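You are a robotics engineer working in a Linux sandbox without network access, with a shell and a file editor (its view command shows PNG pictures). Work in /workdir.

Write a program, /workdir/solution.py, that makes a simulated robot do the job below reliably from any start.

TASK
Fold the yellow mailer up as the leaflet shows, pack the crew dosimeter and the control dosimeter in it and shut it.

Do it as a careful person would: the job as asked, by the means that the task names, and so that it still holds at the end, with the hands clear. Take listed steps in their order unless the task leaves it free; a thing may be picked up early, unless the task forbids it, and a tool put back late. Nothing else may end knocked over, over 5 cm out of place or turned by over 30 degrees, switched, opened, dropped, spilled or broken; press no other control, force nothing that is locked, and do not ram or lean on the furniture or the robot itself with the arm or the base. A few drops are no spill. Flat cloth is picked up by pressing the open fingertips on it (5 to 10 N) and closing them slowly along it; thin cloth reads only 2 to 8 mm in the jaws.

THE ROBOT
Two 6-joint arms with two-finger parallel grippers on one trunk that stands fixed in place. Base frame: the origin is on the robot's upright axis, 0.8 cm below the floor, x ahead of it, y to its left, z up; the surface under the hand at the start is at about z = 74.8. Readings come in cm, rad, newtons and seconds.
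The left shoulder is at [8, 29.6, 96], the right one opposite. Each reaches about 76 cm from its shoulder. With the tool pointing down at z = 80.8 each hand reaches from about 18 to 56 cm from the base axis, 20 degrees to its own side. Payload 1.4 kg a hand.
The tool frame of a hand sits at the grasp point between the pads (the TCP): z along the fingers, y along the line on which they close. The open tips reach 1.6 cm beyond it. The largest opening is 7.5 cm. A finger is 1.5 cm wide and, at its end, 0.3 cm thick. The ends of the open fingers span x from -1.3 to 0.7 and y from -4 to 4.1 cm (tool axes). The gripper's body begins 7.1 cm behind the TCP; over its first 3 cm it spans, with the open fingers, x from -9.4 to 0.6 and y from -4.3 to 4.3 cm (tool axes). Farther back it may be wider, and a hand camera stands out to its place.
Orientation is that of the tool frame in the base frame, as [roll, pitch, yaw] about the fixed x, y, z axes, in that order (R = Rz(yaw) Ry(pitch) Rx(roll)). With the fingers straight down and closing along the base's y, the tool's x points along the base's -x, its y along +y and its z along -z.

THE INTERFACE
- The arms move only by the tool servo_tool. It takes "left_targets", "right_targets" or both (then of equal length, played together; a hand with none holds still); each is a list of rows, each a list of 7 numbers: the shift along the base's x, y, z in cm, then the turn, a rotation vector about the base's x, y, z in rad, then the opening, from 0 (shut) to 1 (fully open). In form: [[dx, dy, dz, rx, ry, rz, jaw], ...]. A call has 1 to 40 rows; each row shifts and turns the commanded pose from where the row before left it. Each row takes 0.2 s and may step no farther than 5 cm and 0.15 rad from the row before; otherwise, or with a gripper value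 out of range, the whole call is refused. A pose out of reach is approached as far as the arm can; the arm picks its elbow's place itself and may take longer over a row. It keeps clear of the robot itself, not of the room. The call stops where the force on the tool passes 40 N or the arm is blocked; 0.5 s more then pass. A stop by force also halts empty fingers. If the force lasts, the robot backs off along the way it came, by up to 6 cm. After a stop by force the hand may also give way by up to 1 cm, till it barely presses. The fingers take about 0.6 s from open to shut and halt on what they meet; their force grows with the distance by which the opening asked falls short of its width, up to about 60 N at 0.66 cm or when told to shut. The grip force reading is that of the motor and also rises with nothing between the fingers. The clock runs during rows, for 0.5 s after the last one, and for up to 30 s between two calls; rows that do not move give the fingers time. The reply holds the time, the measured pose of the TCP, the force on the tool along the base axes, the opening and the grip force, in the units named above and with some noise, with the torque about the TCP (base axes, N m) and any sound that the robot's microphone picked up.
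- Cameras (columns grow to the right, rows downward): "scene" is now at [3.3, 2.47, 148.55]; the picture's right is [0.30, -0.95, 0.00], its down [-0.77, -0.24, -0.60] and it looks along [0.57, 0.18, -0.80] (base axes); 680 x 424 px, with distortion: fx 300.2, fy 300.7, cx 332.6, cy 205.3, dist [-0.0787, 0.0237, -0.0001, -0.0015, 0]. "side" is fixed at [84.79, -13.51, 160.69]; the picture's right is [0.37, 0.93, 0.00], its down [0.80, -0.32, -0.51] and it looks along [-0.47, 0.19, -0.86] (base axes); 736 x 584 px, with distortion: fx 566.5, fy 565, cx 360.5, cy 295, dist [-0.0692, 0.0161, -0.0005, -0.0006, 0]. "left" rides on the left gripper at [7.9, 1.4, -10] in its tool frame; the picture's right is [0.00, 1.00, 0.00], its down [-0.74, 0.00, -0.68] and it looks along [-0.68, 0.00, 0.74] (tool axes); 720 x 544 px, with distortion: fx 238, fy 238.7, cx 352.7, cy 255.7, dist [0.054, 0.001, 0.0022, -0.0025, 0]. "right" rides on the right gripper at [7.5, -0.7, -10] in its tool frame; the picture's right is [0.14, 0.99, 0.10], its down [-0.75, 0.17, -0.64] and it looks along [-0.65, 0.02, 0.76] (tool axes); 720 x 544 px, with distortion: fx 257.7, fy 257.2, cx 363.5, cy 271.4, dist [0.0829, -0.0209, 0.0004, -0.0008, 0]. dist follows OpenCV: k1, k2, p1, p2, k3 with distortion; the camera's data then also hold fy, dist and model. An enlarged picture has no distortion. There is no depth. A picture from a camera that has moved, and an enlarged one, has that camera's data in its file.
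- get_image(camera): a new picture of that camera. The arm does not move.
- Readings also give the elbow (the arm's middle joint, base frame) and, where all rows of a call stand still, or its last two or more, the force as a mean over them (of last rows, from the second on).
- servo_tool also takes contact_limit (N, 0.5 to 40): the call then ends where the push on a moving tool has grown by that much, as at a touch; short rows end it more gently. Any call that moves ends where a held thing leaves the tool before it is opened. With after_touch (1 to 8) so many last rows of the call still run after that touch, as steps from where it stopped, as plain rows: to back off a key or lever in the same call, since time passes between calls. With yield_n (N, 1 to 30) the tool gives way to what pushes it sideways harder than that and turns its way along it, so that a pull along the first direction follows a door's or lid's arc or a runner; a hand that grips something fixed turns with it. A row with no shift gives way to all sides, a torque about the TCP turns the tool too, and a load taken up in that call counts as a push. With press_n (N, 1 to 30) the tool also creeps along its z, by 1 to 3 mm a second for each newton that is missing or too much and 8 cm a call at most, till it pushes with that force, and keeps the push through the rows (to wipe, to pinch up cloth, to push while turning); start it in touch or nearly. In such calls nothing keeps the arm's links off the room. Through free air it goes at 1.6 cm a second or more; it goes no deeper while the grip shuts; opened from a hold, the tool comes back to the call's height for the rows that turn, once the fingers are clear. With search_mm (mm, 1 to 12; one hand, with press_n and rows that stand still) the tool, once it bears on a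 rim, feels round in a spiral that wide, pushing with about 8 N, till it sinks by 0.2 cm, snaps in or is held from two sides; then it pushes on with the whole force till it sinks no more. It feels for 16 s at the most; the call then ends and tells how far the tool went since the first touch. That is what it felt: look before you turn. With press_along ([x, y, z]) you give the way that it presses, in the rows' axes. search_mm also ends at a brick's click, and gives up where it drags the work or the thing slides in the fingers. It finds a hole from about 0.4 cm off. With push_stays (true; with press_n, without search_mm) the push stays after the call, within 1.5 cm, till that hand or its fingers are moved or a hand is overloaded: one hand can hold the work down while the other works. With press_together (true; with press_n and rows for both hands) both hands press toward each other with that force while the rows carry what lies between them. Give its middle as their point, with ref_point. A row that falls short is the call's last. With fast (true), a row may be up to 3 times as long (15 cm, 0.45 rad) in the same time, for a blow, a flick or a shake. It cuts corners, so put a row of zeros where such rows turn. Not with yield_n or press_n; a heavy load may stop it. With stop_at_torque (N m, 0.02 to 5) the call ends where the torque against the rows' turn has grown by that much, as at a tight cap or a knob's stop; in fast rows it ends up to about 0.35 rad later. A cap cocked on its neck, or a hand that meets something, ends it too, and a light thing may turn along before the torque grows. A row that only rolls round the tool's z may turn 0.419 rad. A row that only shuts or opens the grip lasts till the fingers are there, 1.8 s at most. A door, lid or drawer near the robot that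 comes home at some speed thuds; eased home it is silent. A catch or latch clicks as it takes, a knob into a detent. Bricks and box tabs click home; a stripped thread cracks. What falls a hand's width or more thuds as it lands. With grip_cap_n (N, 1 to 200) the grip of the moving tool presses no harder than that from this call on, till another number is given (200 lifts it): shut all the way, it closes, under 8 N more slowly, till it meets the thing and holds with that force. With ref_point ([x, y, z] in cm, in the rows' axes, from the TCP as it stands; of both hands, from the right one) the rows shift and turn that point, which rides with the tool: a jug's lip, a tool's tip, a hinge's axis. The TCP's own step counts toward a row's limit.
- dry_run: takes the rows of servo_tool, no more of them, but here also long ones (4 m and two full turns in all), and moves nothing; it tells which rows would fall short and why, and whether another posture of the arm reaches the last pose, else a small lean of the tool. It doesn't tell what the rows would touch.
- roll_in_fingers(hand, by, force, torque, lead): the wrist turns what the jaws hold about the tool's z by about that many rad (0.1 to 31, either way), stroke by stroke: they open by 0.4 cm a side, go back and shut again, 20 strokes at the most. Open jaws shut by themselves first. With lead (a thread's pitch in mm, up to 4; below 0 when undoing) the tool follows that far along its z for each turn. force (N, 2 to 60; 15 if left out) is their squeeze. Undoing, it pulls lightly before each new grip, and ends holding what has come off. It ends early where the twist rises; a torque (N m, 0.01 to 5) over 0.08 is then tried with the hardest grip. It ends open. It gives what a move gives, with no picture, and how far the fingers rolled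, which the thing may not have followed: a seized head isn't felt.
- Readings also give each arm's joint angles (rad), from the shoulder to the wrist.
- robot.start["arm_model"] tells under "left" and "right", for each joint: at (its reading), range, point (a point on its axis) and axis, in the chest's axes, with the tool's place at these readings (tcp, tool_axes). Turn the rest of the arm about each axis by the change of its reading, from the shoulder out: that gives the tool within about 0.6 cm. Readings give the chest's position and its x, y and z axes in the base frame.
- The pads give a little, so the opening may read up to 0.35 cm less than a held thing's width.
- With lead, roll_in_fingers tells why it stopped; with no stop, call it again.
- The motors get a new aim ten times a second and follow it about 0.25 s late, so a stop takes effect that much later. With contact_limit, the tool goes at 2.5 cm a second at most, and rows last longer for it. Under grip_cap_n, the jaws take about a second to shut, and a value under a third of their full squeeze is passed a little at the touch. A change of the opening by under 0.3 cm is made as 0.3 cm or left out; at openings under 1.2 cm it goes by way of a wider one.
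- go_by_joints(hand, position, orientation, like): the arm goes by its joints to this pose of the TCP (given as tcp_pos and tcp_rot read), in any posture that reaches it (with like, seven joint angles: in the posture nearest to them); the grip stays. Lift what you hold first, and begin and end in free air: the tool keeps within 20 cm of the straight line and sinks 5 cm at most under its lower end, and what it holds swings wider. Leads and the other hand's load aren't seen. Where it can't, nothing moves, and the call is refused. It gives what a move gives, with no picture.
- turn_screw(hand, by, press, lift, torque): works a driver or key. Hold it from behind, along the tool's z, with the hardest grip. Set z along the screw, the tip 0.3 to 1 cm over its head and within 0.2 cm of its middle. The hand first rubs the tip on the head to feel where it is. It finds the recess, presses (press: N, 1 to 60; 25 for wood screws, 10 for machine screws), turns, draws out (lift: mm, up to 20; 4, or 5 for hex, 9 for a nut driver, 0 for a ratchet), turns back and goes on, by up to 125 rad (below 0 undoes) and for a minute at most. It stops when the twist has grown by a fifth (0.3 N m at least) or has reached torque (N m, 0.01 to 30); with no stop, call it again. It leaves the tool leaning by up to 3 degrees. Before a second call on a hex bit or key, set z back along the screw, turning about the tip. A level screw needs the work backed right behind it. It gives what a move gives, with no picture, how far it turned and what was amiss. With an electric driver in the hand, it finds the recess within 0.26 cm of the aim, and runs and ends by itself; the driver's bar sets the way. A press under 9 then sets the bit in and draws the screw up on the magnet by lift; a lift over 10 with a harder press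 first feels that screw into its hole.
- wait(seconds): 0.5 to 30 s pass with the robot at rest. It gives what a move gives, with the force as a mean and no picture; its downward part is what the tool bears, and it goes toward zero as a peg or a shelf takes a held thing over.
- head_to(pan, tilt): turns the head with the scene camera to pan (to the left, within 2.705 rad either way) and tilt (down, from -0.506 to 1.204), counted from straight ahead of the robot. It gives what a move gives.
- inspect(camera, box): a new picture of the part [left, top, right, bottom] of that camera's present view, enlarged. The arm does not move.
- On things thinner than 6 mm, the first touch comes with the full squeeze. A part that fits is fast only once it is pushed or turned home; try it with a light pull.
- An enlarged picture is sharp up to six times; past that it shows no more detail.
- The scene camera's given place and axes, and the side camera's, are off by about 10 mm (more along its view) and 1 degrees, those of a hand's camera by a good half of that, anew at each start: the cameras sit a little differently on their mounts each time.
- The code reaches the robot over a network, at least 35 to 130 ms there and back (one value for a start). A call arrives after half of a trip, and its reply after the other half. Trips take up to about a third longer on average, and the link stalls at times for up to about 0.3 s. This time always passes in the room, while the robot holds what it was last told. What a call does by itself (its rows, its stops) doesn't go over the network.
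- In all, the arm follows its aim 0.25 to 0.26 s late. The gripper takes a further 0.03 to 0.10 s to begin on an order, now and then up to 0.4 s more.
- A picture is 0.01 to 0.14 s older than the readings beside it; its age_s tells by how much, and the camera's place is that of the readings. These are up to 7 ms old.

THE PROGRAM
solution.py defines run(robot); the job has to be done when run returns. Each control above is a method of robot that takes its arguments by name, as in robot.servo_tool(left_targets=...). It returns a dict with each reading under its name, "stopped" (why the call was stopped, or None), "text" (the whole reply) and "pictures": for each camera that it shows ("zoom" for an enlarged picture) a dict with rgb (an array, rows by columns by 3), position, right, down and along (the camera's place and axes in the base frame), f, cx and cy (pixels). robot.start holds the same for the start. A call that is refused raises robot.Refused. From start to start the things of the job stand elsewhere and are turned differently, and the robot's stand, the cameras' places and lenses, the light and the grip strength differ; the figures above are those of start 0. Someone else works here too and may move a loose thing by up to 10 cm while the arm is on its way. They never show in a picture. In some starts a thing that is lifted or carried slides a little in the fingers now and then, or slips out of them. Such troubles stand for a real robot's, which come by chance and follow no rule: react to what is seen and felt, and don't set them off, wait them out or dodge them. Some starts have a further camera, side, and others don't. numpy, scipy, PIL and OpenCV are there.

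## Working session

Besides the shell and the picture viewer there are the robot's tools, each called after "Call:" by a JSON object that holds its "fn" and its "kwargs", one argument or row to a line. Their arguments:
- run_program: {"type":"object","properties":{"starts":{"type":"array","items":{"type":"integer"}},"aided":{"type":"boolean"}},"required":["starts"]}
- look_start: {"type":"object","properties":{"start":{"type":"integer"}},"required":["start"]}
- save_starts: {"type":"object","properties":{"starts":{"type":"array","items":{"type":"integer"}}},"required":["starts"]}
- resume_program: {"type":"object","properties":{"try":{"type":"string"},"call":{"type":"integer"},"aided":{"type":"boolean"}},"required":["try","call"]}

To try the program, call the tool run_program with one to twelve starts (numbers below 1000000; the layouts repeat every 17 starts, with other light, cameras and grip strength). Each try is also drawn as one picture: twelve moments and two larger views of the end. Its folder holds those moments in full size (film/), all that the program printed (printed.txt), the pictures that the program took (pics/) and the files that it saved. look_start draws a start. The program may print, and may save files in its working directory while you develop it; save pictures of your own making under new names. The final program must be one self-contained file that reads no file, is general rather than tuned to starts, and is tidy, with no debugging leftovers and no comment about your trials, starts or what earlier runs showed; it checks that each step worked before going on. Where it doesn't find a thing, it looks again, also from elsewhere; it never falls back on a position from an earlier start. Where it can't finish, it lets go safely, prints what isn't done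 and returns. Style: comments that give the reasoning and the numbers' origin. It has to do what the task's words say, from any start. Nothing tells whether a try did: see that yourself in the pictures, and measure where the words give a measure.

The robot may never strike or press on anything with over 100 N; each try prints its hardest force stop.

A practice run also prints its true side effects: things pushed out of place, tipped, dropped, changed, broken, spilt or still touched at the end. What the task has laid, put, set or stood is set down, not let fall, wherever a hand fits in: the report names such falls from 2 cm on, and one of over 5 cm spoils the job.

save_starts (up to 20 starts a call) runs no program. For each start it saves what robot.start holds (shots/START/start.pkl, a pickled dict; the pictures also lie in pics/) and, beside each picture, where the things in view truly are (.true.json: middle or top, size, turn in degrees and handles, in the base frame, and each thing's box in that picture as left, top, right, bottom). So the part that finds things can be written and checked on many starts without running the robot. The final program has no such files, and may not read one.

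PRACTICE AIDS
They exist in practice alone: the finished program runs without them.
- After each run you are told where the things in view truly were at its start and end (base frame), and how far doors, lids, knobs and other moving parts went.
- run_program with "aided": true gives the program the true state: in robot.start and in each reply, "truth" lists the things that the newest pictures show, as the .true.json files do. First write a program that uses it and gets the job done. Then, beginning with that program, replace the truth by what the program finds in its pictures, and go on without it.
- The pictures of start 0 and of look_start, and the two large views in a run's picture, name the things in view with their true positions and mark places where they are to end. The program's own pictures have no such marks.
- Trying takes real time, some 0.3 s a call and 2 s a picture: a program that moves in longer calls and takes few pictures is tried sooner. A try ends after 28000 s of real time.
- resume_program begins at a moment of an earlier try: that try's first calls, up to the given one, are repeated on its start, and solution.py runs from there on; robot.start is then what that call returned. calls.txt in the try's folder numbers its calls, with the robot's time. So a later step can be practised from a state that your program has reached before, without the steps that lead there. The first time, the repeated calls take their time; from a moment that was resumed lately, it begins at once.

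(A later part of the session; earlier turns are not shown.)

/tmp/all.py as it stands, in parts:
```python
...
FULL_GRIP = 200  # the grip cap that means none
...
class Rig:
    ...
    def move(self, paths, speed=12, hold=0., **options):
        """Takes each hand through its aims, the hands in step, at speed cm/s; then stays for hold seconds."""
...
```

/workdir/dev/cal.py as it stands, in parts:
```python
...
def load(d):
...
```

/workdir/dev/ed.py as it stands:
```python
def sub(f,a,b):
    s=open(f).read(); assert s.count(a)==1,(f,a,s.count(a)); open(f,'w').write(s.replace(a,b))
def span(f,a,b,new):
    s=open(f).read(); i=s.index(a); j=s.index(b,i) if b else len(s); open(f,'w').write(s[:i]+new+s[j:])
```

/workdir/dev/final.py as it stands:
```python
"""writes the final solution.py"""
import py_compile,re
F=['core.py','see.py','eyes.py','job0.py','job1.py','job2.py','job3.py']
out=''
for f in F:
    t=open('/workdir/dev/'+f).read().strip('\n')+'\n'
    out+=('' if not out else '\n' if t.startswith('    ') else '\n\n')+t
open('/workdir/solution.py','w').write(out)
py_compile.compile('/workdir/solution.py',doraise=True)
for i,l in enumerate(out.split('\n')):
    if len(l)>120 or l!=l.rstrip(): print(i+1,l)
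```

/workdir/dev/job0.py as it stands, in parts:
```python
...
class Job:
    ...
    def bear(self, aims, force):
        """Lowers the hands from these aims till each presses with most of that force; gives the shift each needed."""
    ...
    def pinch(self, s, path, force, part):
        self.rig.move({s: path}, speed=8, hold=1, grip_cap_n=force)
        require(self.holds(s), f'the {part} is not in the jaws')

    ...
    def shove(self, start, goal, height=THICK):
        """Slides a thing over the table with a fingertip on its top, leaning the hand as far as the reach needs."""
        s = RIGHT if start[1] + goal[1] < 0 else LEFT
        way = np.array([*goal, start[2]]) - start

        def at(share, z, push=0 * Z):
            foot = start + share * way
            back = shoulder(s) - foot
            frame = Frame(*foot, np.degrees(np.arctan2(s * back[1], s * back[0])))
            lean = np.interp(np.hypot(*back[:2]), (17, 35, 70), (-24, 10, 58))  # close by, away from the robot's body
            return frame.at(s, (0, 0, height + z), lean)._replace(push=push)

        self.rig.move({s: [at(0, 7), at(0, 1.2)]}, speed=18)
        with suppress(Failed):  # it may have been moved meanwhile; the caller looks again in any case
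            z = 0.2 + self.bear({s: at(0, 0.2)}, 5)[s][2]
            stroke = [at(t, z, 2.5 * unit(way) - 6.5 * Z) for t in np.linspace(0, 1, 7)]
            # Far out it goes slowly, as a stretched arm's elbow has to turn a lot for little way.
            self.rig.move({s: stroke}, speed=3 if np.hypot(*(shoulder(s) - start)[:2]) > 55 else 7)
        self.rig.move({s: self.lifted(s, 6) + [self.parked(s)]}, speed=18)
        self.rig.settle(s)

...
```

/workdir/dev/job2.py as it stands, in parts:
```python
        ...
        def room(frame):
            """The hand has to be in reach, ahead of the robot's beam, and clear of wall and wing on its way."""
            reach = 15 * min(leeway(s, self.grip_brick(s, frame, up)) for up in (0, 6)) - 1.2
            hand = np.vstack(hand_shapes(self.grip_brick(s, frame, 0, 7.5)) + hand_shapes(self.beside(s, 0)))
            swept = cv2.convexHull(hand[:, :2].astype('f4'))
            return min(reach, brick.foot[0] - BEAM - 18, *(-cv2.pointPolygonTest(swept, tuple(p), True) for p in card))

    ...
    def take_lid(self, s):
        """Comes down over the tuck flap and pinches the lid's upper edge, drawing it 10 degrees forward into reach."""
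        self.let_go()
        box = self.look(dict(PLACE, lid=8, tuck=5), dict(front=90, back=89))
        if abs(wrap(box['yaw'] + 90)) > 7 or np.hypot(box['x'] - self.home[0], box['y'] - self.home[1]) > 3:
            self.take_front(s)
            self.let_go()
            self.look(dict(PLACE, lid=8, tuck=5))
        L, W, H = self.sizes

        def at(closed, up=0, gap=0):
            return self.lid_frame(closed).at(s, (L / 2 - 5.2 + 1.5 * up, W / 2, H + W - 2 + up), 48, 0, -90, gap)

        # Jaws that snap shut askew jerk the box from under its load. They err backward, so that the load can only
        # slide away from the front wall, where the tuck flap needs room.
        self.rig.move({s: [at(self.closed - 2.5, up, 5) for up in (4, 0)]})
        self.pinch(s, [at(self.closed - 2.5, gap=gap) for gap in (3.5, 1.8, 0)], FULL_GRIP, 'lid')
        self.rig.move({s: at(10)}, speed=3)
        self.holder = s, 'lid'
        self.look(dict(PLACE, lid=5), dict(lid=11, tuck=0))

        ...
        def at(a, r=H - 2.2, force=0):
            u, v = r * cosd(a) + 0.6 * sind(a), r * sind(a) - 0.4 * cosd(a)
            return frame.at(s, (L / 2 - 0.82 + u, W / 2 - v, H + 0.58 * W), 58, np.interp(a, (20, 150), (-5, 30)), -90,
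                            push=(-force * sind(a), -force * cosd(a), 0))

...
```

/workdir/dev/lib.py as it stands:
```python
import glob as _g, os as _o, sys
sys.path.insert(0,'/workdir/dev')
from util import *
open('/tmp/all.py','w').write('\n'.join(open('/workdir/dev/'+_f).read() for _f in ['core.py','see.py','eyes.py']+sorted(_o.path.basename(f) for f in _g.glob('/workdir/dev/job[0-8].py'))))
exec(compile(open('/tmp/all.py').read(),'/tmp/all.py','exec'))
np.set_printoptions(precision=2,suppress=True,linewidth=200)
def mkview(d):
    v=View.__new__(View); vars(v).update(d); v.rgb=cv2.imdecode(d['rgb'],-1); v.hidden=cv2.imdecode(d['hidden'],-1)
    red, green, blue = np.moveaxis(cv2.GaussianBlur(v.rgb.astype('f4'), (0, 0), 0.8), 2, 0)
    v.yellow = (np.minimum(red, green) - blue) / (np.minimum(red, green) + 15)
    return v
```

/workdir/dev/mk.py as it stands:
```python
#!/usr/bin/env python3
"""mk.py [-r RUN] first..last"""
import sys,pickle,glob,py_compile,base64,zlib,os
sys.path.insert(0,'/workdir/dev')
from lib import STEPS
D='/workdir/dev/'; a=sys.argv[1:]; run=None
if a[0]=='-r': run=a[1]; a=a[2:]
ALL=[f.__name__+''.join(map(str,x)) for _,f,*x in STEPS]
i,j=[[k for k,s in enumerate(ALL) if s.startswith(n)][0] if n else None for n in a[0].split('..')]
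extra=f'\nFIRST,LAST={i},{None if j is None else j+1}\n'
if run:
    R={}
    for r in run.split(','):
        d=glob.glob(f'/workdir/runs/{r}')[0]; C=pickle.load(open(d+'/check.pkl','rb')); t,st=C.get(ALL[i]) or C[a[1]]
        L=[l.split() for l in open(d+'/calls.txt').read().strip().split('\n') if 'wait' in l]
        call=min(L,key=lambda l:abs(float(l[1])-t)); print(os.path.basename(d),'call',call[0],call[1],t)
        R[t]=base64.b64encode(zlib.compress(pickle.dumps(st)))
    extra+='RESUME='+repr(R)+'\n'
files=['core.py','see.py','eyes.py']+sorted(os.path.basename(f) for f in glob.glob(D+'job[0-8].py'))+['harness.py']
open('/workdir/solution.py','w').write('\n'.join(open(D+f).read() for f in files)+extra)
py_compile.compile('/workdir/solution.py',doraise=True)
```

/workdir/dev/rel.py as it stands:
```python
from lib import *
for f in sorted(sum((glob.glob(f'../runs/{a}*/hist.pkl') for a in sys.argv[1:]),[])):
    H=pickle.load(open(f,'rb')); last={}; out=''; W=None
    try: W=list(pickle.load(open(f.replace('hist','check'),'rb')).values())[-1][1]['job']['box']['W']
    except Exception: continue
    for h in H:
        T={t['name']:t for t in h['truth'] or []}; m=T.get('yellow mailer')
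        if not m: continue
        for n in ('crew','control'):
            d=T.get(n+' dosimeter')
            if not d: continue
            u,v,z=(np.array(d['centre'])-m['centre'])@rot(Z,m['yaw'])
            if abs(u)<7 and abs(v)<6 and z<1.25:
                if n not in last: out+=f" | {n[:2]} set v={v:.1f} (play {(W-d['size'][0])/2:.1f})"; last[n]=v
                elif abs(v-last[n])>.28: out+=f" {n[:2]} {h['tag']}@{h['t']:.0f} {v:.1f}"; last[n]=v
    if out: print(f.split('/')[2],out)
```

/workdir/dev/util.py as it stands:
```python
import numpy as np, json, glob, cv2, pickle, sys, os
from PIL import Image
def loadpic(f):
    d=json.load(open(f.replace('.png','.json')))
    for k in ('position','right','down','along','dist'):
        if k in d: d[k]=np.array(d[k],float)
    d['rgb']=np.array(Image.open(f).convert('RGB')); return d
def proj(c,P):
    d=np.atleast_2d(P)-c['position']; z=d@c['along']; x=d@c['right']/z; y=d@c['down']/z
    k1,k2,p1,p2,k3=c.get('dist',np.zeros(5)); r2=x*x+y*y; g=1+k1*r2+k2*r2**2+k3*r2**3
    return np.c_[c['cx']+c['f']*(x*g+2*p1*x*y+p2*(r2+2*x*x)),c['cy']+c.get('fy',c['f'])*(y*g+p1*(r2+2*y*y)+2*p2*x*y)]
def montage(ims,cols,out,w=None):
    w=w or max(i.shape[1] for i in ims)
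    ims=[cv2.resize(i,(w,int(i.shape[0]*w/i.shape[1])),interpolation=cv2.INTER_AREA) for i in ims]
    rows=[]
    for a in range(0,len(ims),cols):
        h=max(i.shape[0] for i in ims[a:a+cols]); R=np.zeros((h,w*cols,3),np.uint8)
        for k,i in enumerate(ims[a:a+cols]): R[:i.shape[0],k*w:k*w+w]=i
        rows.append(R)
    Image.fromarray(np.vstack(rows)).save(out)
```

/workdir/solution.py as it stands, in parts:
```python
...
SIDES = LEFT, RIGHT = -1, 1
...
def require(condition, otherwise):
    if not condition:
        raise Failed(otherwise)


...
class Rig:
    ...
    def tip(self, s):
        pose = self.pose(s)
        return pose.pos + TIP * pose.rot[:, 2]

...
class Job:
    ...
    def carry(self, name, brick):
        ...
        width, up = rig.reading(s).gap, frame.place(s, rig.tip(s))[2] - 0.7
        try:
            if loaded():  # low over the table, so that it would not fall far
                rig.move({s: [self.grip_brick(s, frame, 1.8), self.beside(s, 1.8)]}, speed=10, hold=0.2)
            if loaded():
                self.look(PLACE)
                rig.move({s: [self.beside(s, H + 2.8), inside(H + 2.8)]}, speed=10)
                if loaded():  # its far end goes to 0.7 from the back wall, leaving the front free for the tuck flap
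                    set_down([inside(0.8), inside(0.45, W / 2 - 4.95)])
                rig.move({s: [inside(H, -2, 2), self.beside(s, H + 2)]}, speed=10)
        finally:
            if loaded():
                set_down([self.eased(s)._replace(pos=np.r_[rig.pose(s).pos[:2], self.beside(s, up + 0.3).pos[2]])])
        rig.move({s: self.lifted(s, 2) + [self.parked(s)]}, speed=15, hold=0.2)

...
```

```bash
cd /workdir/dev && python3 rel.py 089 090; for s in 089 090; do cat ../runs/${s}_*/log.txt | grep -E "set_down|take_lid|pinch" | sed -E 's/ [lr]([fb]e|O|T|I)=(8[5-9]|9[0-9])//g' | cut -c1-150; done
```

```text
089_start72  | cr set v=1.1 (play 2.4) | co set v=1.4 (play 2.4) cr pinch:1@552 0.7 co pinch:1@552 1.0 cr fold_tuck:20@620 1.0
090_start69  | cr set v=0.7 (play 1.8) | co set v=0.6 (play 1.8)
445 set_down:1 l e[-0.4 0.1 0.2] F[-1 1 1] g4.48 :: [39.0 1.6 73.1] -88/0 F=90 B=89
447 set_down:3 l e[-0.2 0.2 -0.2] F[1 -1 -1] g5.38 :: [39.0 1.6 73.1] -88/0 F=90 B=89
448 set_down:4 l e[-0.3 0.3 -0.4] F[0 -0 0] g5.38 :: [39.0 1.6 73.1] -88/0 F=90 B=89
490 set_down:1 r e[-0.2 -0.0 0.1] F[-2 -1 0] g4.48 :: [39.0 1.6 73.1] -88/0 F=90 B=89 tuck=4
491 set_down:3 r e[-0.1 0.0 -0.0] F[1 -0 1] g5.38 :: [39.0 1.6 73.1] -88/0 F=90 B=89 tuck=4
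492 set_down:4 r e[-0.3 -0.2 -0.4] F[1 -0 -1] g5.38 :: [39.0 1.6 73.1] -88/0 F=90 B=89 tuck=4
   LOOK take_lid:3 [383 390] [38.4 0.6 73.0] -89/0 F=90 B=89 tuck=3   TRUE [39.0 1.6 73.1] -88/0 
506 take_lid:15 l e[-0.0 0.1 0.3] F[-2 1 -0] g5.06 :: [39.0 1.6 73.1] -88/0 F=90 B=89 tuck=4
509 pinch:1 l e[-0.0 0.1 0.2] F[-1 -0 2] g0.13 :: [39.1 1.6 73.2] -88/0 F=90 B=89 lid=-2 tuck=2
510 take_lid:17 l e[0.0 0.1 0.2] F[2 -0 2] g0.13 :: [39.2 1.5 73.2] -88/0 F=90 B=90 lid=10
   LOOK take_lid:19 [320 328] [38.6 0.5 73.0] -89/0 F=90 B=89 lid=12   TRUE [39.2 1.5 73.2] -88/0 F=90 B=90 lid=10
   LOOK take_lid:3 [379 384] [38.5 0.4 73.0] -89/0 F=90 B=89 lid=5 tuck=2 rW=94   TRUE [39.1 1.5 73.1] -88/0 F=90 B=91 lid=2 tuck=4 rW=92
550 take_lid:15 r e[0.0 -0.1 0.5] F[1 0 -0] g4.99 :: [39.1 1.5 73.1] -88/0 F=90 B=91 lid=2 tuck=4 rW=92
552 pinch:1 r e[0.0 -0.1 0.4] F[0 -0 0] g0.13 :: [39.5 1.4 73.2] -88/0 F=90 B=90 lid=2 rW=92
554 take_lid:17 r e[0.1 0.1 0.4] F[1 -0 1] g0.13 :: [39.5 1.5 73.2] -88/0 F=90 B=90 lid=10 rW=92
   LOOK take_lid:19 [335 348] [38.9 0.5 73.0] -89/0 F=90 B=89 lid=12 rW=94   TRUE [39.5 1.5 73.2] -88/0 F=90 B=90 lid=10 rW=92
597 pinch:1 l e[0.0 -0.2 0.3] F[1 0 0] g0.14 :: [39.0 1.7 73.2] -87/0 F=89 B=91 tuck=4 lW=96 rW=92
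605 pinch:1 r e[-0.1 0.0 0.1] F[-1 1 1] g0.11 :: [39.1 1.5 73.2] -88/0 F=90 B=90 tuck=10 lW=96 rW=92
495 set_down:1 l e[-0.2 0.0 0.2] F[-0 1 1] g4.72 :: [37.0 5.4 74.6] -91/0 F=89 B=89
497 set_down:3 l e[-0.0 -0.0 0.0] F[0 -0 0] g5.62 :: [37.0 5.4 74.6] -91/0 F=89 B=89
498 set_down:4 l e[-0.2 0.1 -0.4] F[0 1 -1] g5.62 :: [37.0 5.4 74.6] -91/0 F=89 B=89
527 set_down:1 r e[-0.4 -0.1 0.1] F[-2 -1 -1] g4.72 :: [37.0 5.4 74.6] -91/0 F=89 B=89 tuck=5
528 set_down:3 r e[-0.1 -0.1 -0.2] F[1 0 -0] g5.62 :: [37.0 5.4 74.6] -91/0 F=89 B=89 tuck=5
529 set_down:4 r e[-0.1 -0.1 -0.4] F[1 0 -0] g5.62 :: [37.0 5.4 74.6] -91/0 F=89 B=89 tuck=5
   LOOK take_lid:3 [376 384] [36.9 5.7 74.3] -91/0 F=90 B=89 lid=2 tuck=5   TRUE [37.0 5.4 74.6] -91/0
543 take_lid:15 l e[-0.1 -0.1 0.4] F[1 0 2] g5.0 :: [37.0 5.4 74.6] -91/0 F=89 B=89 tuck=5
545 pinch:1 l e[-0.1 -0.1 0.4] F[-2 0 1] g0.14 :: [37.0 5.4 74.6] -91/0 F=89 B=89 tuck=2
547 take_lid:17 l e[0.0 -0.1 0.4] F[0 -0 3] g0.14 :: [37.0 5.4 74.7] -91/0 F=89 B=89 lid=10
   LOOK take_lid:19 [317 327] [36.9 5.7 74.3] -90/0 F=90 B=89 lid=11   TRUE [37.0 5.4 74.7] -91/0 F=89 B=89 lid=10
   LOOK take_lid:3 [398 406] [37.1 5.7 74.3] -90/0 F=90 B=89 lid=7 tuck=3 lW=-2 rW=104   TRUE [37.2 5.4 74.6] -91/0 F=89 B=90 lid=4 tuck=5 rW=92
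588 take_lid:15 r e[-0.3 -0.1 -0.0] F[-2 -2 -1] g5.0 :: [37.2 5.4 74.6] -91/0 F=89 B=90 lid=4 tuck=5 rW=92
590 pinch:1 r e[-0.1 -0.1 0.0] F[-1 -1 1] g0.11 :: [37.3 5.4 74.7] -91/0 F=89 B=90 lid=3 tuck=2 rW=92
592 take_lid:17 r e[-0.0 -0.1 0.1] F[2 0 2] g0.11 :: [37.3 5.4 74.7] -91/0 F=89 B=90 lid=9 rW=92
   LOOK take_lid:19 [327 331] [37.2 5.6 74.3] -90/0 F=90 B=89 lid=11 lW=-2 rW=104   TRUE [37.3 5.4 74.7] -91/0 F=89 B=90 lid=9 rW=92
636 pinch:1 l e[0.1 0.0 0.0] F[0 0 1] g0.14 :: [36.7 5.6 74.7] -90/0 F=89 B=90 lid=4 tuck=5 lW=94 rW=92
645 pinch:1 r e[-0.2 -0.0 0.1] F[-0 1 0] g0.11 :: [36.9 5.4 74.7] -89/0 F=90 B=90 lid=4 tuck=7 lW=94 rW=92
```

```bash
cd /workdir/dev && cat > e.py <<'E'
from ed import *
span('job2.py','''        # Jaws that snap shut askew''','''        self.rig.move({s: at(10)}, speed=3)''','''        # Jaws that snap shut askew jerk the box from under its load. They had better err backward: the load then
        # slides away from the front wall, where the tuck flap needs room.
        closed = self.closed - 3.5
        self.rig.move({s: [at(closed, up, 5) for up in (4, 0)]})
        self.pinch(s, [at(closed, gap=gap) for gap in (3.5, 1.8, 0)], FULL_GRIP, 'lid')
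''')
sub('job2.py','''"""Comes down over the tuck flap and pinches the lid's upper edge, drawing it 10 degrees forward into reach."""''','''"""Comes down over the tuck flap, pinches the lid's upper edge and tips it 10 degrees toward the robot."""''')
E
python3 e.py; python3 mk.py ..make_room
```

```text
(no output)
```

Call:
{"fn": "run_program", "kwargs": {
  "starts": [207],
  "aided": true
}}

```text
start 207: the program ran to its end; ended at 94 s after 71 calls; force stops 0; side effects: none; picture: runs/091_start207/film.png
truly, at the start (base frame, cm): yellow mailer middle [50.0, 9.0, 74.8], turned 88.0 degrees; crew dosimeter middle [52.1, 33.3, 75.6], turned -22.0 degrees; yellow mailer inside top [49.6, 9.0, 74.9], turned 88.0 degrees; control dosimeter middle [45.7, -19.1, 75.6], turned 24.0 degrees; yellow mailer left lid wing middle [33.2, -0.5, 74.8], turned to 0.0 degrees (shut 90.0, open 0.0); yellow mailer left back ear middle [41.6, -2.1, 74.8], turned to 0.0 degrees (shut 90.0, open 0.0); yellow mailer tuck flap middle [26.0, 9.9, 74.8], turned to -0.0 degrees (shut 90.0, open 0.0); yellow mailer lid middle [33.8, 9.6, 74.8], turned to -0.0 degrees (shut 90.0, open 0.0); yellow mailer back wall middle [41.8, 9.3, 74.8], turned to -0.0 degrees (shut 90.0, open 0.0); yellow mailer left wall top middle [49.5, -5.2, 74.8], turned to 0.0 degrees (shut 90.0, open 0.0); yellow mailer left inner wall middle [49.4, -7.9, 74.8], turned to 0.0 degrees (shut 90.0, open 0.0); yellow mailer left outer wall middle [49.6, -2.6, 74.8], turned to -0.0 degrees (shut 90.0, open 0.0); yellow mailer right lid wing middle [33.9, 19.7, 74.8], turned to 0.0 degrees (shut 90.0, open 0.0); yellow mailer right back ear middle [42.4, 20.7, 74.8], turned to 0.0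 degrees (shut 90.0, open 0.0); yellow mailer left front ear middle [57.7, -2.7, 74.8], turned to -0.0 degrees (shut 90.0, open 0.0); yellow mailer front wall middle [58.2, 8.7, 74.8], turned to 0.0 degrees (shut 90.0, open 0.0)
truly, at the end (base frame, cm): yellow mailer middle [50.0, 9.0, 74.8], turned 88.0 degrees; crew dosimeter middle [56.6, 36.7, 75.6], turned -19.0 degrees; yellow mailer inside top [49.6, 9.0, 74.9], turned 88.0 degrees; control dosimeter middle [57.7, -22.5, 75.6], turned 17.0 degrees; yellow mailer right lid wing middle [33.9, 19.7, 74.8], turned to 0.0 degrees (shut 90.0, open 0.0); yellow mailer right back ear middle [42.4, 20.7, 74.8], turned to 0.0 degrees (shut 90.0, open 0.0); yellow mailer right inner wall middle [50.6, 25.9, 74.8], turned to 0.0 degrees (shut 90.0, open 0.0); yellow mailer right wall top middle [50.5, 23.3, 74.8], turned to 0.0 degrees (shut 90.0, open 0.0); yellow mailer right outer wall middle [50.4, 20.6, 74.8], turned to -0.0 degrees (shut 90.0, open 0.0); yellow mailer tuck flap middle [26.0, 9.9, 74.8], turned to -0.0 degrees (shut 90.0, open 0.0); yellow mailer lid middle [33.8, 9.6, 74.8], turned to -0.0 degrees (shut 90.0, open 0.0)
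truly, parts that move: yellow mailer left lid wing turns from 90 (shut) to 0 (open) degrees: 0 at the start, 0 to 0 on the way, 0 at the end; yellow mailer left back ear turns from 90 (shut) to 0 (open) degrees: 0 at the start, 0 to 0 on the way, 0 at the end; yellow mailer tuck flap turns from 90 (shut) to 0 (open) degrees: -0 at the start, -0 to -0 on the way, -0 at the end; yellow mailer lid turns from 90 (shut) to 0 (open) degrees: -0 at the start, -0 to -0 on the way, -0 at the end; yellow mailer back wall turns from 90 (shut) to 0 (open) degrees: -0 at the start, -0 to -0 on the way, -0 at the end; yellow mailer left wall top turns from 90 (shut) to 0 (open) degrees: 0 at the start, 0 to 0 on the way, 0 at the end; yellow mailer left inner wall turns from 90 (shut) to 0 (open) degrees: 0 at the start, 0 to 0 on the way, 0 at the end; yellow mailer left outer wall turns from 90 (shut) to 0 (open) degrees: -0 at the start, -0 to -0 on the way, -0 at the end
DONE [50.0 9.0 74.8] 88/0  []
```

```bash
cd /workdir/dev && d=$(ls -d ../runs/*_start207 | tail -1); echo $d; sed -n '/== make_room/,$p' $d/log.txt | cut -c1-260
```

```text
../runs/091_start207
== make_room
   LOOK make_room:2 [351 352] [49.6 8.7 74.8] 88/0    TRUE [50.0 9.0 74.8] 88/0 
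69 shove:12 l e[0.1 -0.1 0.6] F[0 2 1] :: [50.0 9.0 74.8] 88/0 
71 bear:5 l e[-1.1 -0.1 -0.5] F[-0 0 5] :: [50.0 9.0 74.8] 88/0 
74 shove:17 l e[-0.4 0.4 -0.5] F[-1 -1 5] :: [50.0 9.0 74.8] 88/0 
78 shove:18 l e[0.4 -0.1 -0.0] F[-1 -1 -1] :: [50.0 9.0 74.8] 88/0 
82 shove:12 r e[0.3 0.3 0.4] F[1 0 0] :: [50.0 9.0 74.8] 88/0 
84 bear:5 r e[-1.0 -0.2 -0.5] F[0 -1 4] :: [50.0 9.0 74.8] 88/0 
88 shove:17 r e[-0.3 -0.4 -0.6] F[-0 0 4] :: [50.0 9.0 74.8] 88/0 
91 shove:18 r e[0.4 0.3 -0.1] F[2 -0 0] :: [50.0 9.0 74.8] 88/0 
   cpu 0.4 box [49.6 8.7 74.8] 88/0 
```

```bash
cd /workdir/dev && cat > probe.py <<'E'
def run(robot):
    print(robot.start.get('stopped')); print(robot.start['text'][:1100])
E
cp probe.py ../solution.py; cat > q.py <<'E'
from util import *
montage([np.array(Image.open(f'../runs/087_start207/pics/{n}_scene.png').convert('RGB'))[80:340,130:560] for n in ('067','080','090')],3,'/tmp/a.png',500)
E
python3 q.py
```

```text
(no output)
```

Call:
{"fn": "resume_program", "kwargs": {
  "try": "087_start207",
  "call": 75,
  "aided": true
}}

```text
start 207: the program ran to its end; ended at 109 s after 0 calls; force stops 1, the hardest at 42 N; side effects: none; picture: runs/092_start207/film.png
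truly, at the start (base frame, cm): yellow mailer middle [50.0, 9.0, 74.8], turned 88.0 degrees; crew dosimeter middle [52.1, 33.3, 75.6], turned -22.0 degrees; yellow mailer inside top [49.6, 9.0, 74.9], turned 88.0 degrees; control dosimeter middle [45.7, -19.1, 75.6], turned 24.0 degrees; yellow mailer left lid wing middle [33.2, -0.5, 74.8], turned to 0.0 degrees (shut 90.0, open 0.0); yellow mailer left back ear middle [41.6, -2.1, 74.8], turned to 0.0 degrees (shut 90.0, open 0.0); yellow mailer tuck flap middle [26.0, 9.9, 74.8], turned to -0.0 degrees (shut 90.0, open 0.0); yellow mailer lid middle [33.8, 9.6, 74.8], turned to -0.0 degrees (shut 90.0, open 0.0); yellow mailer back wall middle [41.8, 9.3, 74.8], turned to -0.0 degrees (shut 90.0, open 0.0); yellow mailer left wall top middle [49.5, -5.2, 74.8], turned to 0.0 degrees (shut 90.0, open 0.0); yellow mailer left inner wall middle [49.4, -7.9, 74.8], turned to 0.0 degrees (shut 90.0, open 0.0); yellow mailer left outer wall middle [49.6, -2.6, 74.8], turned to -0.0 degrees (shut 90.0, open 0.0); yellow mailer right lid wing middle [33.9, 19.7, 74.8], turned to 0.0 degrees (shut 90.0, open 0.0); yellow mailer right back ear middle [42.4, 20.7, 74.8], turned to 0.0 degrees (shut 90.0, open 0.0); yellow mailer left front ear middle [57.7, -2.7, 74.8], turned to -0.0 degrees (shut 90.0, open 0.0); yellow mailer front wall middle [58.2, 8.7, 74.8], turned to 0.0 degrees (shut 90.0, open 0.0)
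truly, at the end (base frame, cm): yellow mailer middle [50.0, 9.0, 74.8], turned 88.0 degrees; crew dosimeter middle [56.6, 37.0, 75.6], turned -18.0 degrees; yellow mailer inside top [49.6, 9.0, 74.9], turned 88.0 degrees; control dosimeter middle [57.7, -24.4, 75.6], turned 23.0 degrees; yellow mailer right lid wing middle [33.9, 19.7, 74.8], turned to 0.0 degrees (shut 90.0, open 0.0); yellow mailer right back ear middle [42.4, 20.7, 74.8], turned to 0.0 degrees (shut 90.0, open 0.0); yellow mailer right inner wall middle [50.6, 25.9, 74.8], turned to 0.0 degrees (shut 90.0, open 0.0); yellow mailer right wall top middle [50.5, 23.3, 74.8], turned to 0.0 degrees (shut 90.0, open 0.0); yellow mailer right outer wall middle [50.4, 20.6, 74.8], turned to -0.0 degrees (shut 90.0, open 0.0); yellow mailer tuck flap middle [26.0, 9.9, 74.8], turned to -0.0 degrees (shut 90.0, open 0.0); yellow mailer lid middle [33.8, 9.6, 74.8], turned to -0.0 degrees (shut 90.0, open 0.0)
truly, parts that move: yellow mailer left lid wing turns from 90 (shut) to 0 (open) degrees: 0 at the start, 0 to 0 on the way, 0 at the end; yellow mailer left back ear turns from 90 (shut) to 0 (open) degrees: 0 at the start, 0 to 0 on the way, 0 at the end; yellow mailer tuck flap turns from 90 (shut) to 0 (open) degrees: -0 at the start, -0 to -0 on the way, -0 at the end; yellow mailer lid turns from 90 (shut) to 0 (open) degrees: -0 at the start, -0 to -0 on the way, -0 at the end; yellow mailer back wall turns from 90 (shut) to 0 (open) degrees: -0 at the start, -0 to -0 on the way, -0 at the end; yellow mailer left wall top turns from 90 (shut) to 0 (open) degrees: 0 at the start, 0 to 0 on the way, 0 at the end; yellow mailer left inner wall turns from 90 (shut) to 0 (open) degrees: 0 at the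 start, 0 to 0 on the way, 0 at the end; yellow mailer left outer wall turns from 90 (shut) to 0 (open) degrees: -0 at the start, -0 to -0 on the way, -0 at the end
None
t: 109.2
left_tcp_pos: [24.23, 48.37, 95.87]
left_tcp_rot: [3.117, -0.026, 3.11]
left_contact_force: [-0.1, 0.5, -0.7]
left_torque: [-0.02, -0.01, 0.01]
left_finger_gap: 0.0
left_grip_force: 41.5
left_joint angles: [-0.658, 0.079, 0.0, 1.833, 1.236, 1.607, -0.689]
left_elbow: [9.21, 32.5, 122.29]
right_tcp_pos: [24.73, -48.11, 95.74]
right_tcp_rot: [-3.14, 0.024, -3.136]
right_contact_force: [1.1, -0.8, -0.3]
right_torque: [0.02, 0.0, 0.01]
right_finger_gap: 0.0
right_grip_force: 0.1
right_joint angles: [-0.672, 0.066, 0.0, 1.841, 1.213, 1.557, -0.677]
right_elbow: [8.92, -32.3, 122.3]
chest position: [-0.01, -0.02, 96.0]
chest axes: [[1.0, 0.0, 0.0], [0.0, 1.0, 0.0], [0.0, 0.0, 1.0]]
head pan, tilt: [0.002, 1.051]
stops so far: 1, the hardest at 42 N
```

View /tmp/a.png

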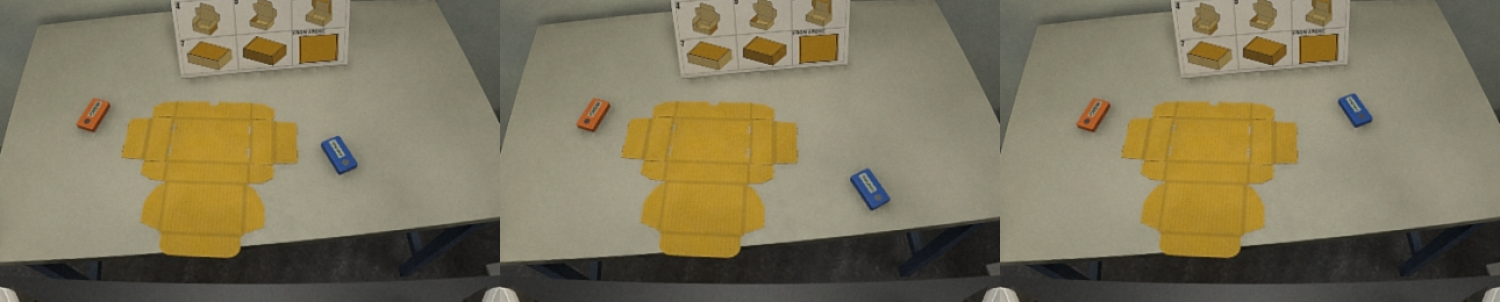

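```bash
cd /workdir/dev && cat > e.py <<'E'
from ed import *
sub('job0.py','''            z = 0.2 + self.bear({s: at(0, 0.2)}, 5)[s][2]
''','''            z = 0.2 + self.bear({s: at(0, 0.2)}, 5)[s][2]
            require(self.rig.tip(s)[2] > start[2] + height - 1.1, 'the fingertip has come down beside it')
''')
E
python3 e.py; cat > q.py <<'E'
from lib import *
out=[]
for f in sorted(glob.glob('../runs/0[6789]*/hist.pkl')):
    try: H=pickle.load(open(f,'rb')); z=list(pickle.load(open(f.replace('hist','check'),'rb')).values())[-1][1]['job']['box']['z']
    except Exception: continue
    for a,b in zip(H,H[1:]):
        if a['tag'].startswith('bear') and b['tag'].startswith('shove'):
            out.append(min(a['pose'][s][1][2]+1.6*a['pose'][s][2][2,2] for s in SIDES)-z)
print(np.round(sorted(out),1))
E
python3 q.py; python3 mk.py -r 085_start69 packcrew..; sed -i 's#W / 2 - 4.95#-0.7#; s#self.closed - 3.5#self.closed + 7#' ../solution.py
```

```text
[-0.2 -0.2 -0.2 -0.1 -0.   0.   0.1  1.2  1.2  1.2  1.2  1.2  1.2  1.2  1.3  1.3  1.3  1.3  1.3  1.3  1.3  1.3  1.4  1.4  1.4  1.4  1.4  1.4  1.4  1.4  1.4  1.4  1.4  1.4  1.4  1.4  1.4  1.4  1.4
  1.4  1.5  1.5  1.5  1.5  1.5  1.5  1.5  1.5  1.5  1.5  1.5  1.5  1.5  1.5  1.5  1.5  1.5  1.5  1.5  1.5  1.6  1.6  1.6  1.6  1.6  1.6  1.6  1.6  1.6  1.6  1.6  1.6  1.6  1.6  1.6  1.6  1.6  1.6
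  1.6  1.6  1.6  1.6  1.6  1.6  1.6  1.6  1.6  1.6  1.6  1.6  1.6  1.6  1.7  1.7  1.7  1.7  1.7  1.7  1.7  1.7  1.7  1.7  1.7  1.7  1.7  1.7  1.7  1.7  1.7  1.7  1.8  1.8  1.8  1.8  1.8  1.8  1.9
  1.9  1.9  1.9  2.   2.   4.9  5.5  5.9]
085_start69 call 225 465.6 465.6
```

Call:
{"fn": "resume_program", "kwargs": {
  "try": "085_start69",
  "call": 225,
  "aided": true
}}

```text
start 69: the program ran to its end; ended at 736 s after 142 calls; force stops 0; side effects: none; picture: runs/093_start69/film.png
truly, at the start (base frame, cm): yellow mailer middle [34.0, 6.8, 74.6], turned 158.0 degrees; crew dosimeter middle [48.6, 28.5, 75.5], turned -20.0 degrees; yellow mailer inside top [33.8, 6.4, 74.7], turned 158.0 degrees; control dosimeter middle [38.6, -32.6, 75.5], turned -73.0 degrees; yellow mailer lid middle [27.6, -9.3, 74.6], turned to -0.0 degrees (shut 90.0, open 0.0); yellow mailer left lid wing middle [36.0, -12.9, 74.6], turned to 0.0 degrees (shut 90.0, open 0.0); yellow mailer front wall middle [37.1, 14.8, 74.6], turned to 0.0 degrees (shut 90.0, open 0.0); yellow mailer back wall middle [30.7, -1.3, 74.6], turned to -0.0 degrees (shut 90.0, open 0.0); yellow mailer right front ear middle [27.6, 18.5, 74.6], turned to -0.0 degrees (shut 90.0, open 0.0); yellow mailer left back ear middle [40.3, -5.0, 74.6], turned to 0.0 degrees (shut 90.0, open 0.0); yellow mailer tuck flap middle [24.5, -17.0, 74.6], turned to -0.0 degrees (shut 90.0, open 0.0); yellow mailer right lid wing middle [19.0, -6.2, 74.6], turned to 0.0 degrees (shut 90.0, open 0.0); yellow mailer right outer wall middle [24.1, 10.7, 74.6], turned to -0.0 degrees (shut 90.0, open 0.0); yellow mailer left front ear middle [46.6, 10.9, 74.6], turned to -0.0 degrees (shut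 90.0, open 0.0); yellow mailer right back ear middle [21.3, 2.6, 74.6], turned to 0.0 degrees (shut 90.0, open 0.0); yellow mailer right wall top middle [21.3, 11.8, 74.6], turned to -0.0 degrees (shut 90.0, open 0.0)
truly, at the end (base frame, cm): yellow mailer middle [36.0, 5.2, 74.6], turned -89.0 degrees; crew dosimeter middle [35.3, 8.2, 75.7], turned 1.0 degrees; control dosimeter middle [35.5, 2.0, 75.7], turned 1.0 degrees; yellow mailer left wall top middle [35.9, 12.8, 80.2], turned to 88.0 degrees (shut 90.0, open 0.0); yellow mailer left outer wall middle [35.8, 13.1, 77.4], turned to 89.5 degrees (shut 90.0, open 0.0); yellow mailer left inner wall middle [35.9, 12.6, 77.5], turned to 91.8 degrees (shut 90.0, open 0.0); yellow mailer left lid wing middle [35.7, 12.1, 77.9], turned to 94.6 degrees (shut 90.0, open 0.0)
truly, parts that move: yellow mailer lid turns from 90 (shut) to 0 (open) degrees: -0 at the start, -39.2 to 91.5 on the way, 91.5 at the end; yellow mailer left lid wing turns from 90 (shut) to 0 (open) degrees: 0 at the start, -0.9 to 158.7 on the way, 94.6 at the end; yellow mailer front wall turns from 90 (shut) to 0 (open) degrees: 0 at the start, 0 to 89.5 on the way, 89.4 at the end; yellow mailer back wall turns from 90 (shut) to 0 (open) degrees: -0 at the start, -0 to 91.4 on the way, 90.5 at the end; yellow mailer right front ear turns from 90 (shut) to 0 (open) degrees: -0 at the start, -0 to -0 on the way, -0 at the end; yellow mailer left back ear turns from 90 (shut) to 0 (open) degrees: 0 at the start, 0 to 89.5 on the way, 89.5 at the end; yellow mailer tuck flap turns from 90 (shut) to 0 (open) degrees: -0 at the start, -0 to 131.2 on the way, 88 at the end; yellow mailer right lid wing turns from 90 (shut) to 0 (open)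 degrees: 0 at the start, 0 to 156.8 on the way, 93.5 at the end
DONE [36.0 5.2 74.6] -89/0 lO=90 lT=88 lI=92 lW=95 []
```

```bash
cd /workdir/dev && python3 final.py; python3 rel.py 093; sed -n '/== shut_lid/,$p' ../runs/093_*/log.txt | grep -E "LOOK|RETRY|lower_lid:2[3-9]" | sed -E 's/ [lr]([fb]e|O|T|I)=(8[0-9]|9[0-9])//g' | cut -c1-200
```

```text
093_start69  | cr set v=-0.8 (play 1.8) | co set v=-0.6 (play 1.8)
   LOOK view_lid:5 [401 411] [36.7 5.6 74.3] -88/0 F=88 B=89 lid=5 tuck=60 lW=97 rW=106   TRUE [36.8 5.3 74.6] -89/0 F=89 B=91 lid=3 tuck=60 lW=95 rW=94
   LOOK view_lid:5 [400 408] [36.7 5.6 74.3] -88/0 F=88 B=89 lid=5 tuck=60 lW=97 rW=106   TRUE [36.8 5.3 74.6] -89/0 F=89 B=91 lid=3 tuck=60 lW=95 rW=94
694 lower_lid:24 r e[0.2 -0.2 0.0] F[0 -0 1] g5.15 l e[-0.1 0.1 -0.0] F[-0 -0 -1] :: [36.2 5.2 74.6] -89/0 F=89 B=91 lid=71 tuck=102 lW=95 rW=94
695 lower_lid:24 r e[0.3 -0.4 -0.2] F[-2 -2 0] g5.15 l e[-0.1 0.1 -0.1] F[-0 0 -0] :: [36.0 5.2 74.6] -89/0 F=89 B=91 lid=76 tuck=100 lW=95 rW=94
696 lower_lid:24 r e[0.2 -0.4 -0.2] F[-1 -2 0] g5.15 l e[-0.1 0.1 -0.1] F[-1 0 -0] :: [36.0 5.2 74.6] -89/0 F=89 B=91 lid=82 tuck=97 lW=95 rW=94
698 lower_lid:25 r e[-0.2 -0.6 -0.2] F[-1 -2 6] g5.11 :: [36.0 5.2 74.6] -89/0 F=89 B=90 lid=92 tuck=88 lW=95 rW=94
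724 lower_lid:27 r e[-0.0 0.3 0.1] F[-1 0 -0] l e[-0.1 -0.2 -0.1] F[-0 0 -0] :: [36.0 5.2 74.6] -89/0 F=89 B=90 lid=92 tuck=88 lW=95
   LOOK view_lid:5 [329 332] [35.9 5.4 74.3] -88/0 F=88 B=89 lid=91 tuck=90 lW=97 rW=106   TRUE [36.0 5.2 74.6] -89/0 F=89 B=90 lid=92 tuck=88 lW=95 rW=94
   LOOK view_lid:5 [324 329] [35.9 5.4 74.3] -88/0 F=88 B=89 lid=91 tuck=90 lW=97 rW=106   TRUE [36.0 5.2 74.6] -89/0 F=89 B=90 lid=92 tuck=88 lW=95 rW=94
   LOOK leave:4 [268 288] [35.9 5.4 74.3] -88/0 F=88 B=89 lid=91 tuck=90 lW=97 rW=106   TRUE [36.0 5.2 74.6] -89/0 lW=95
```

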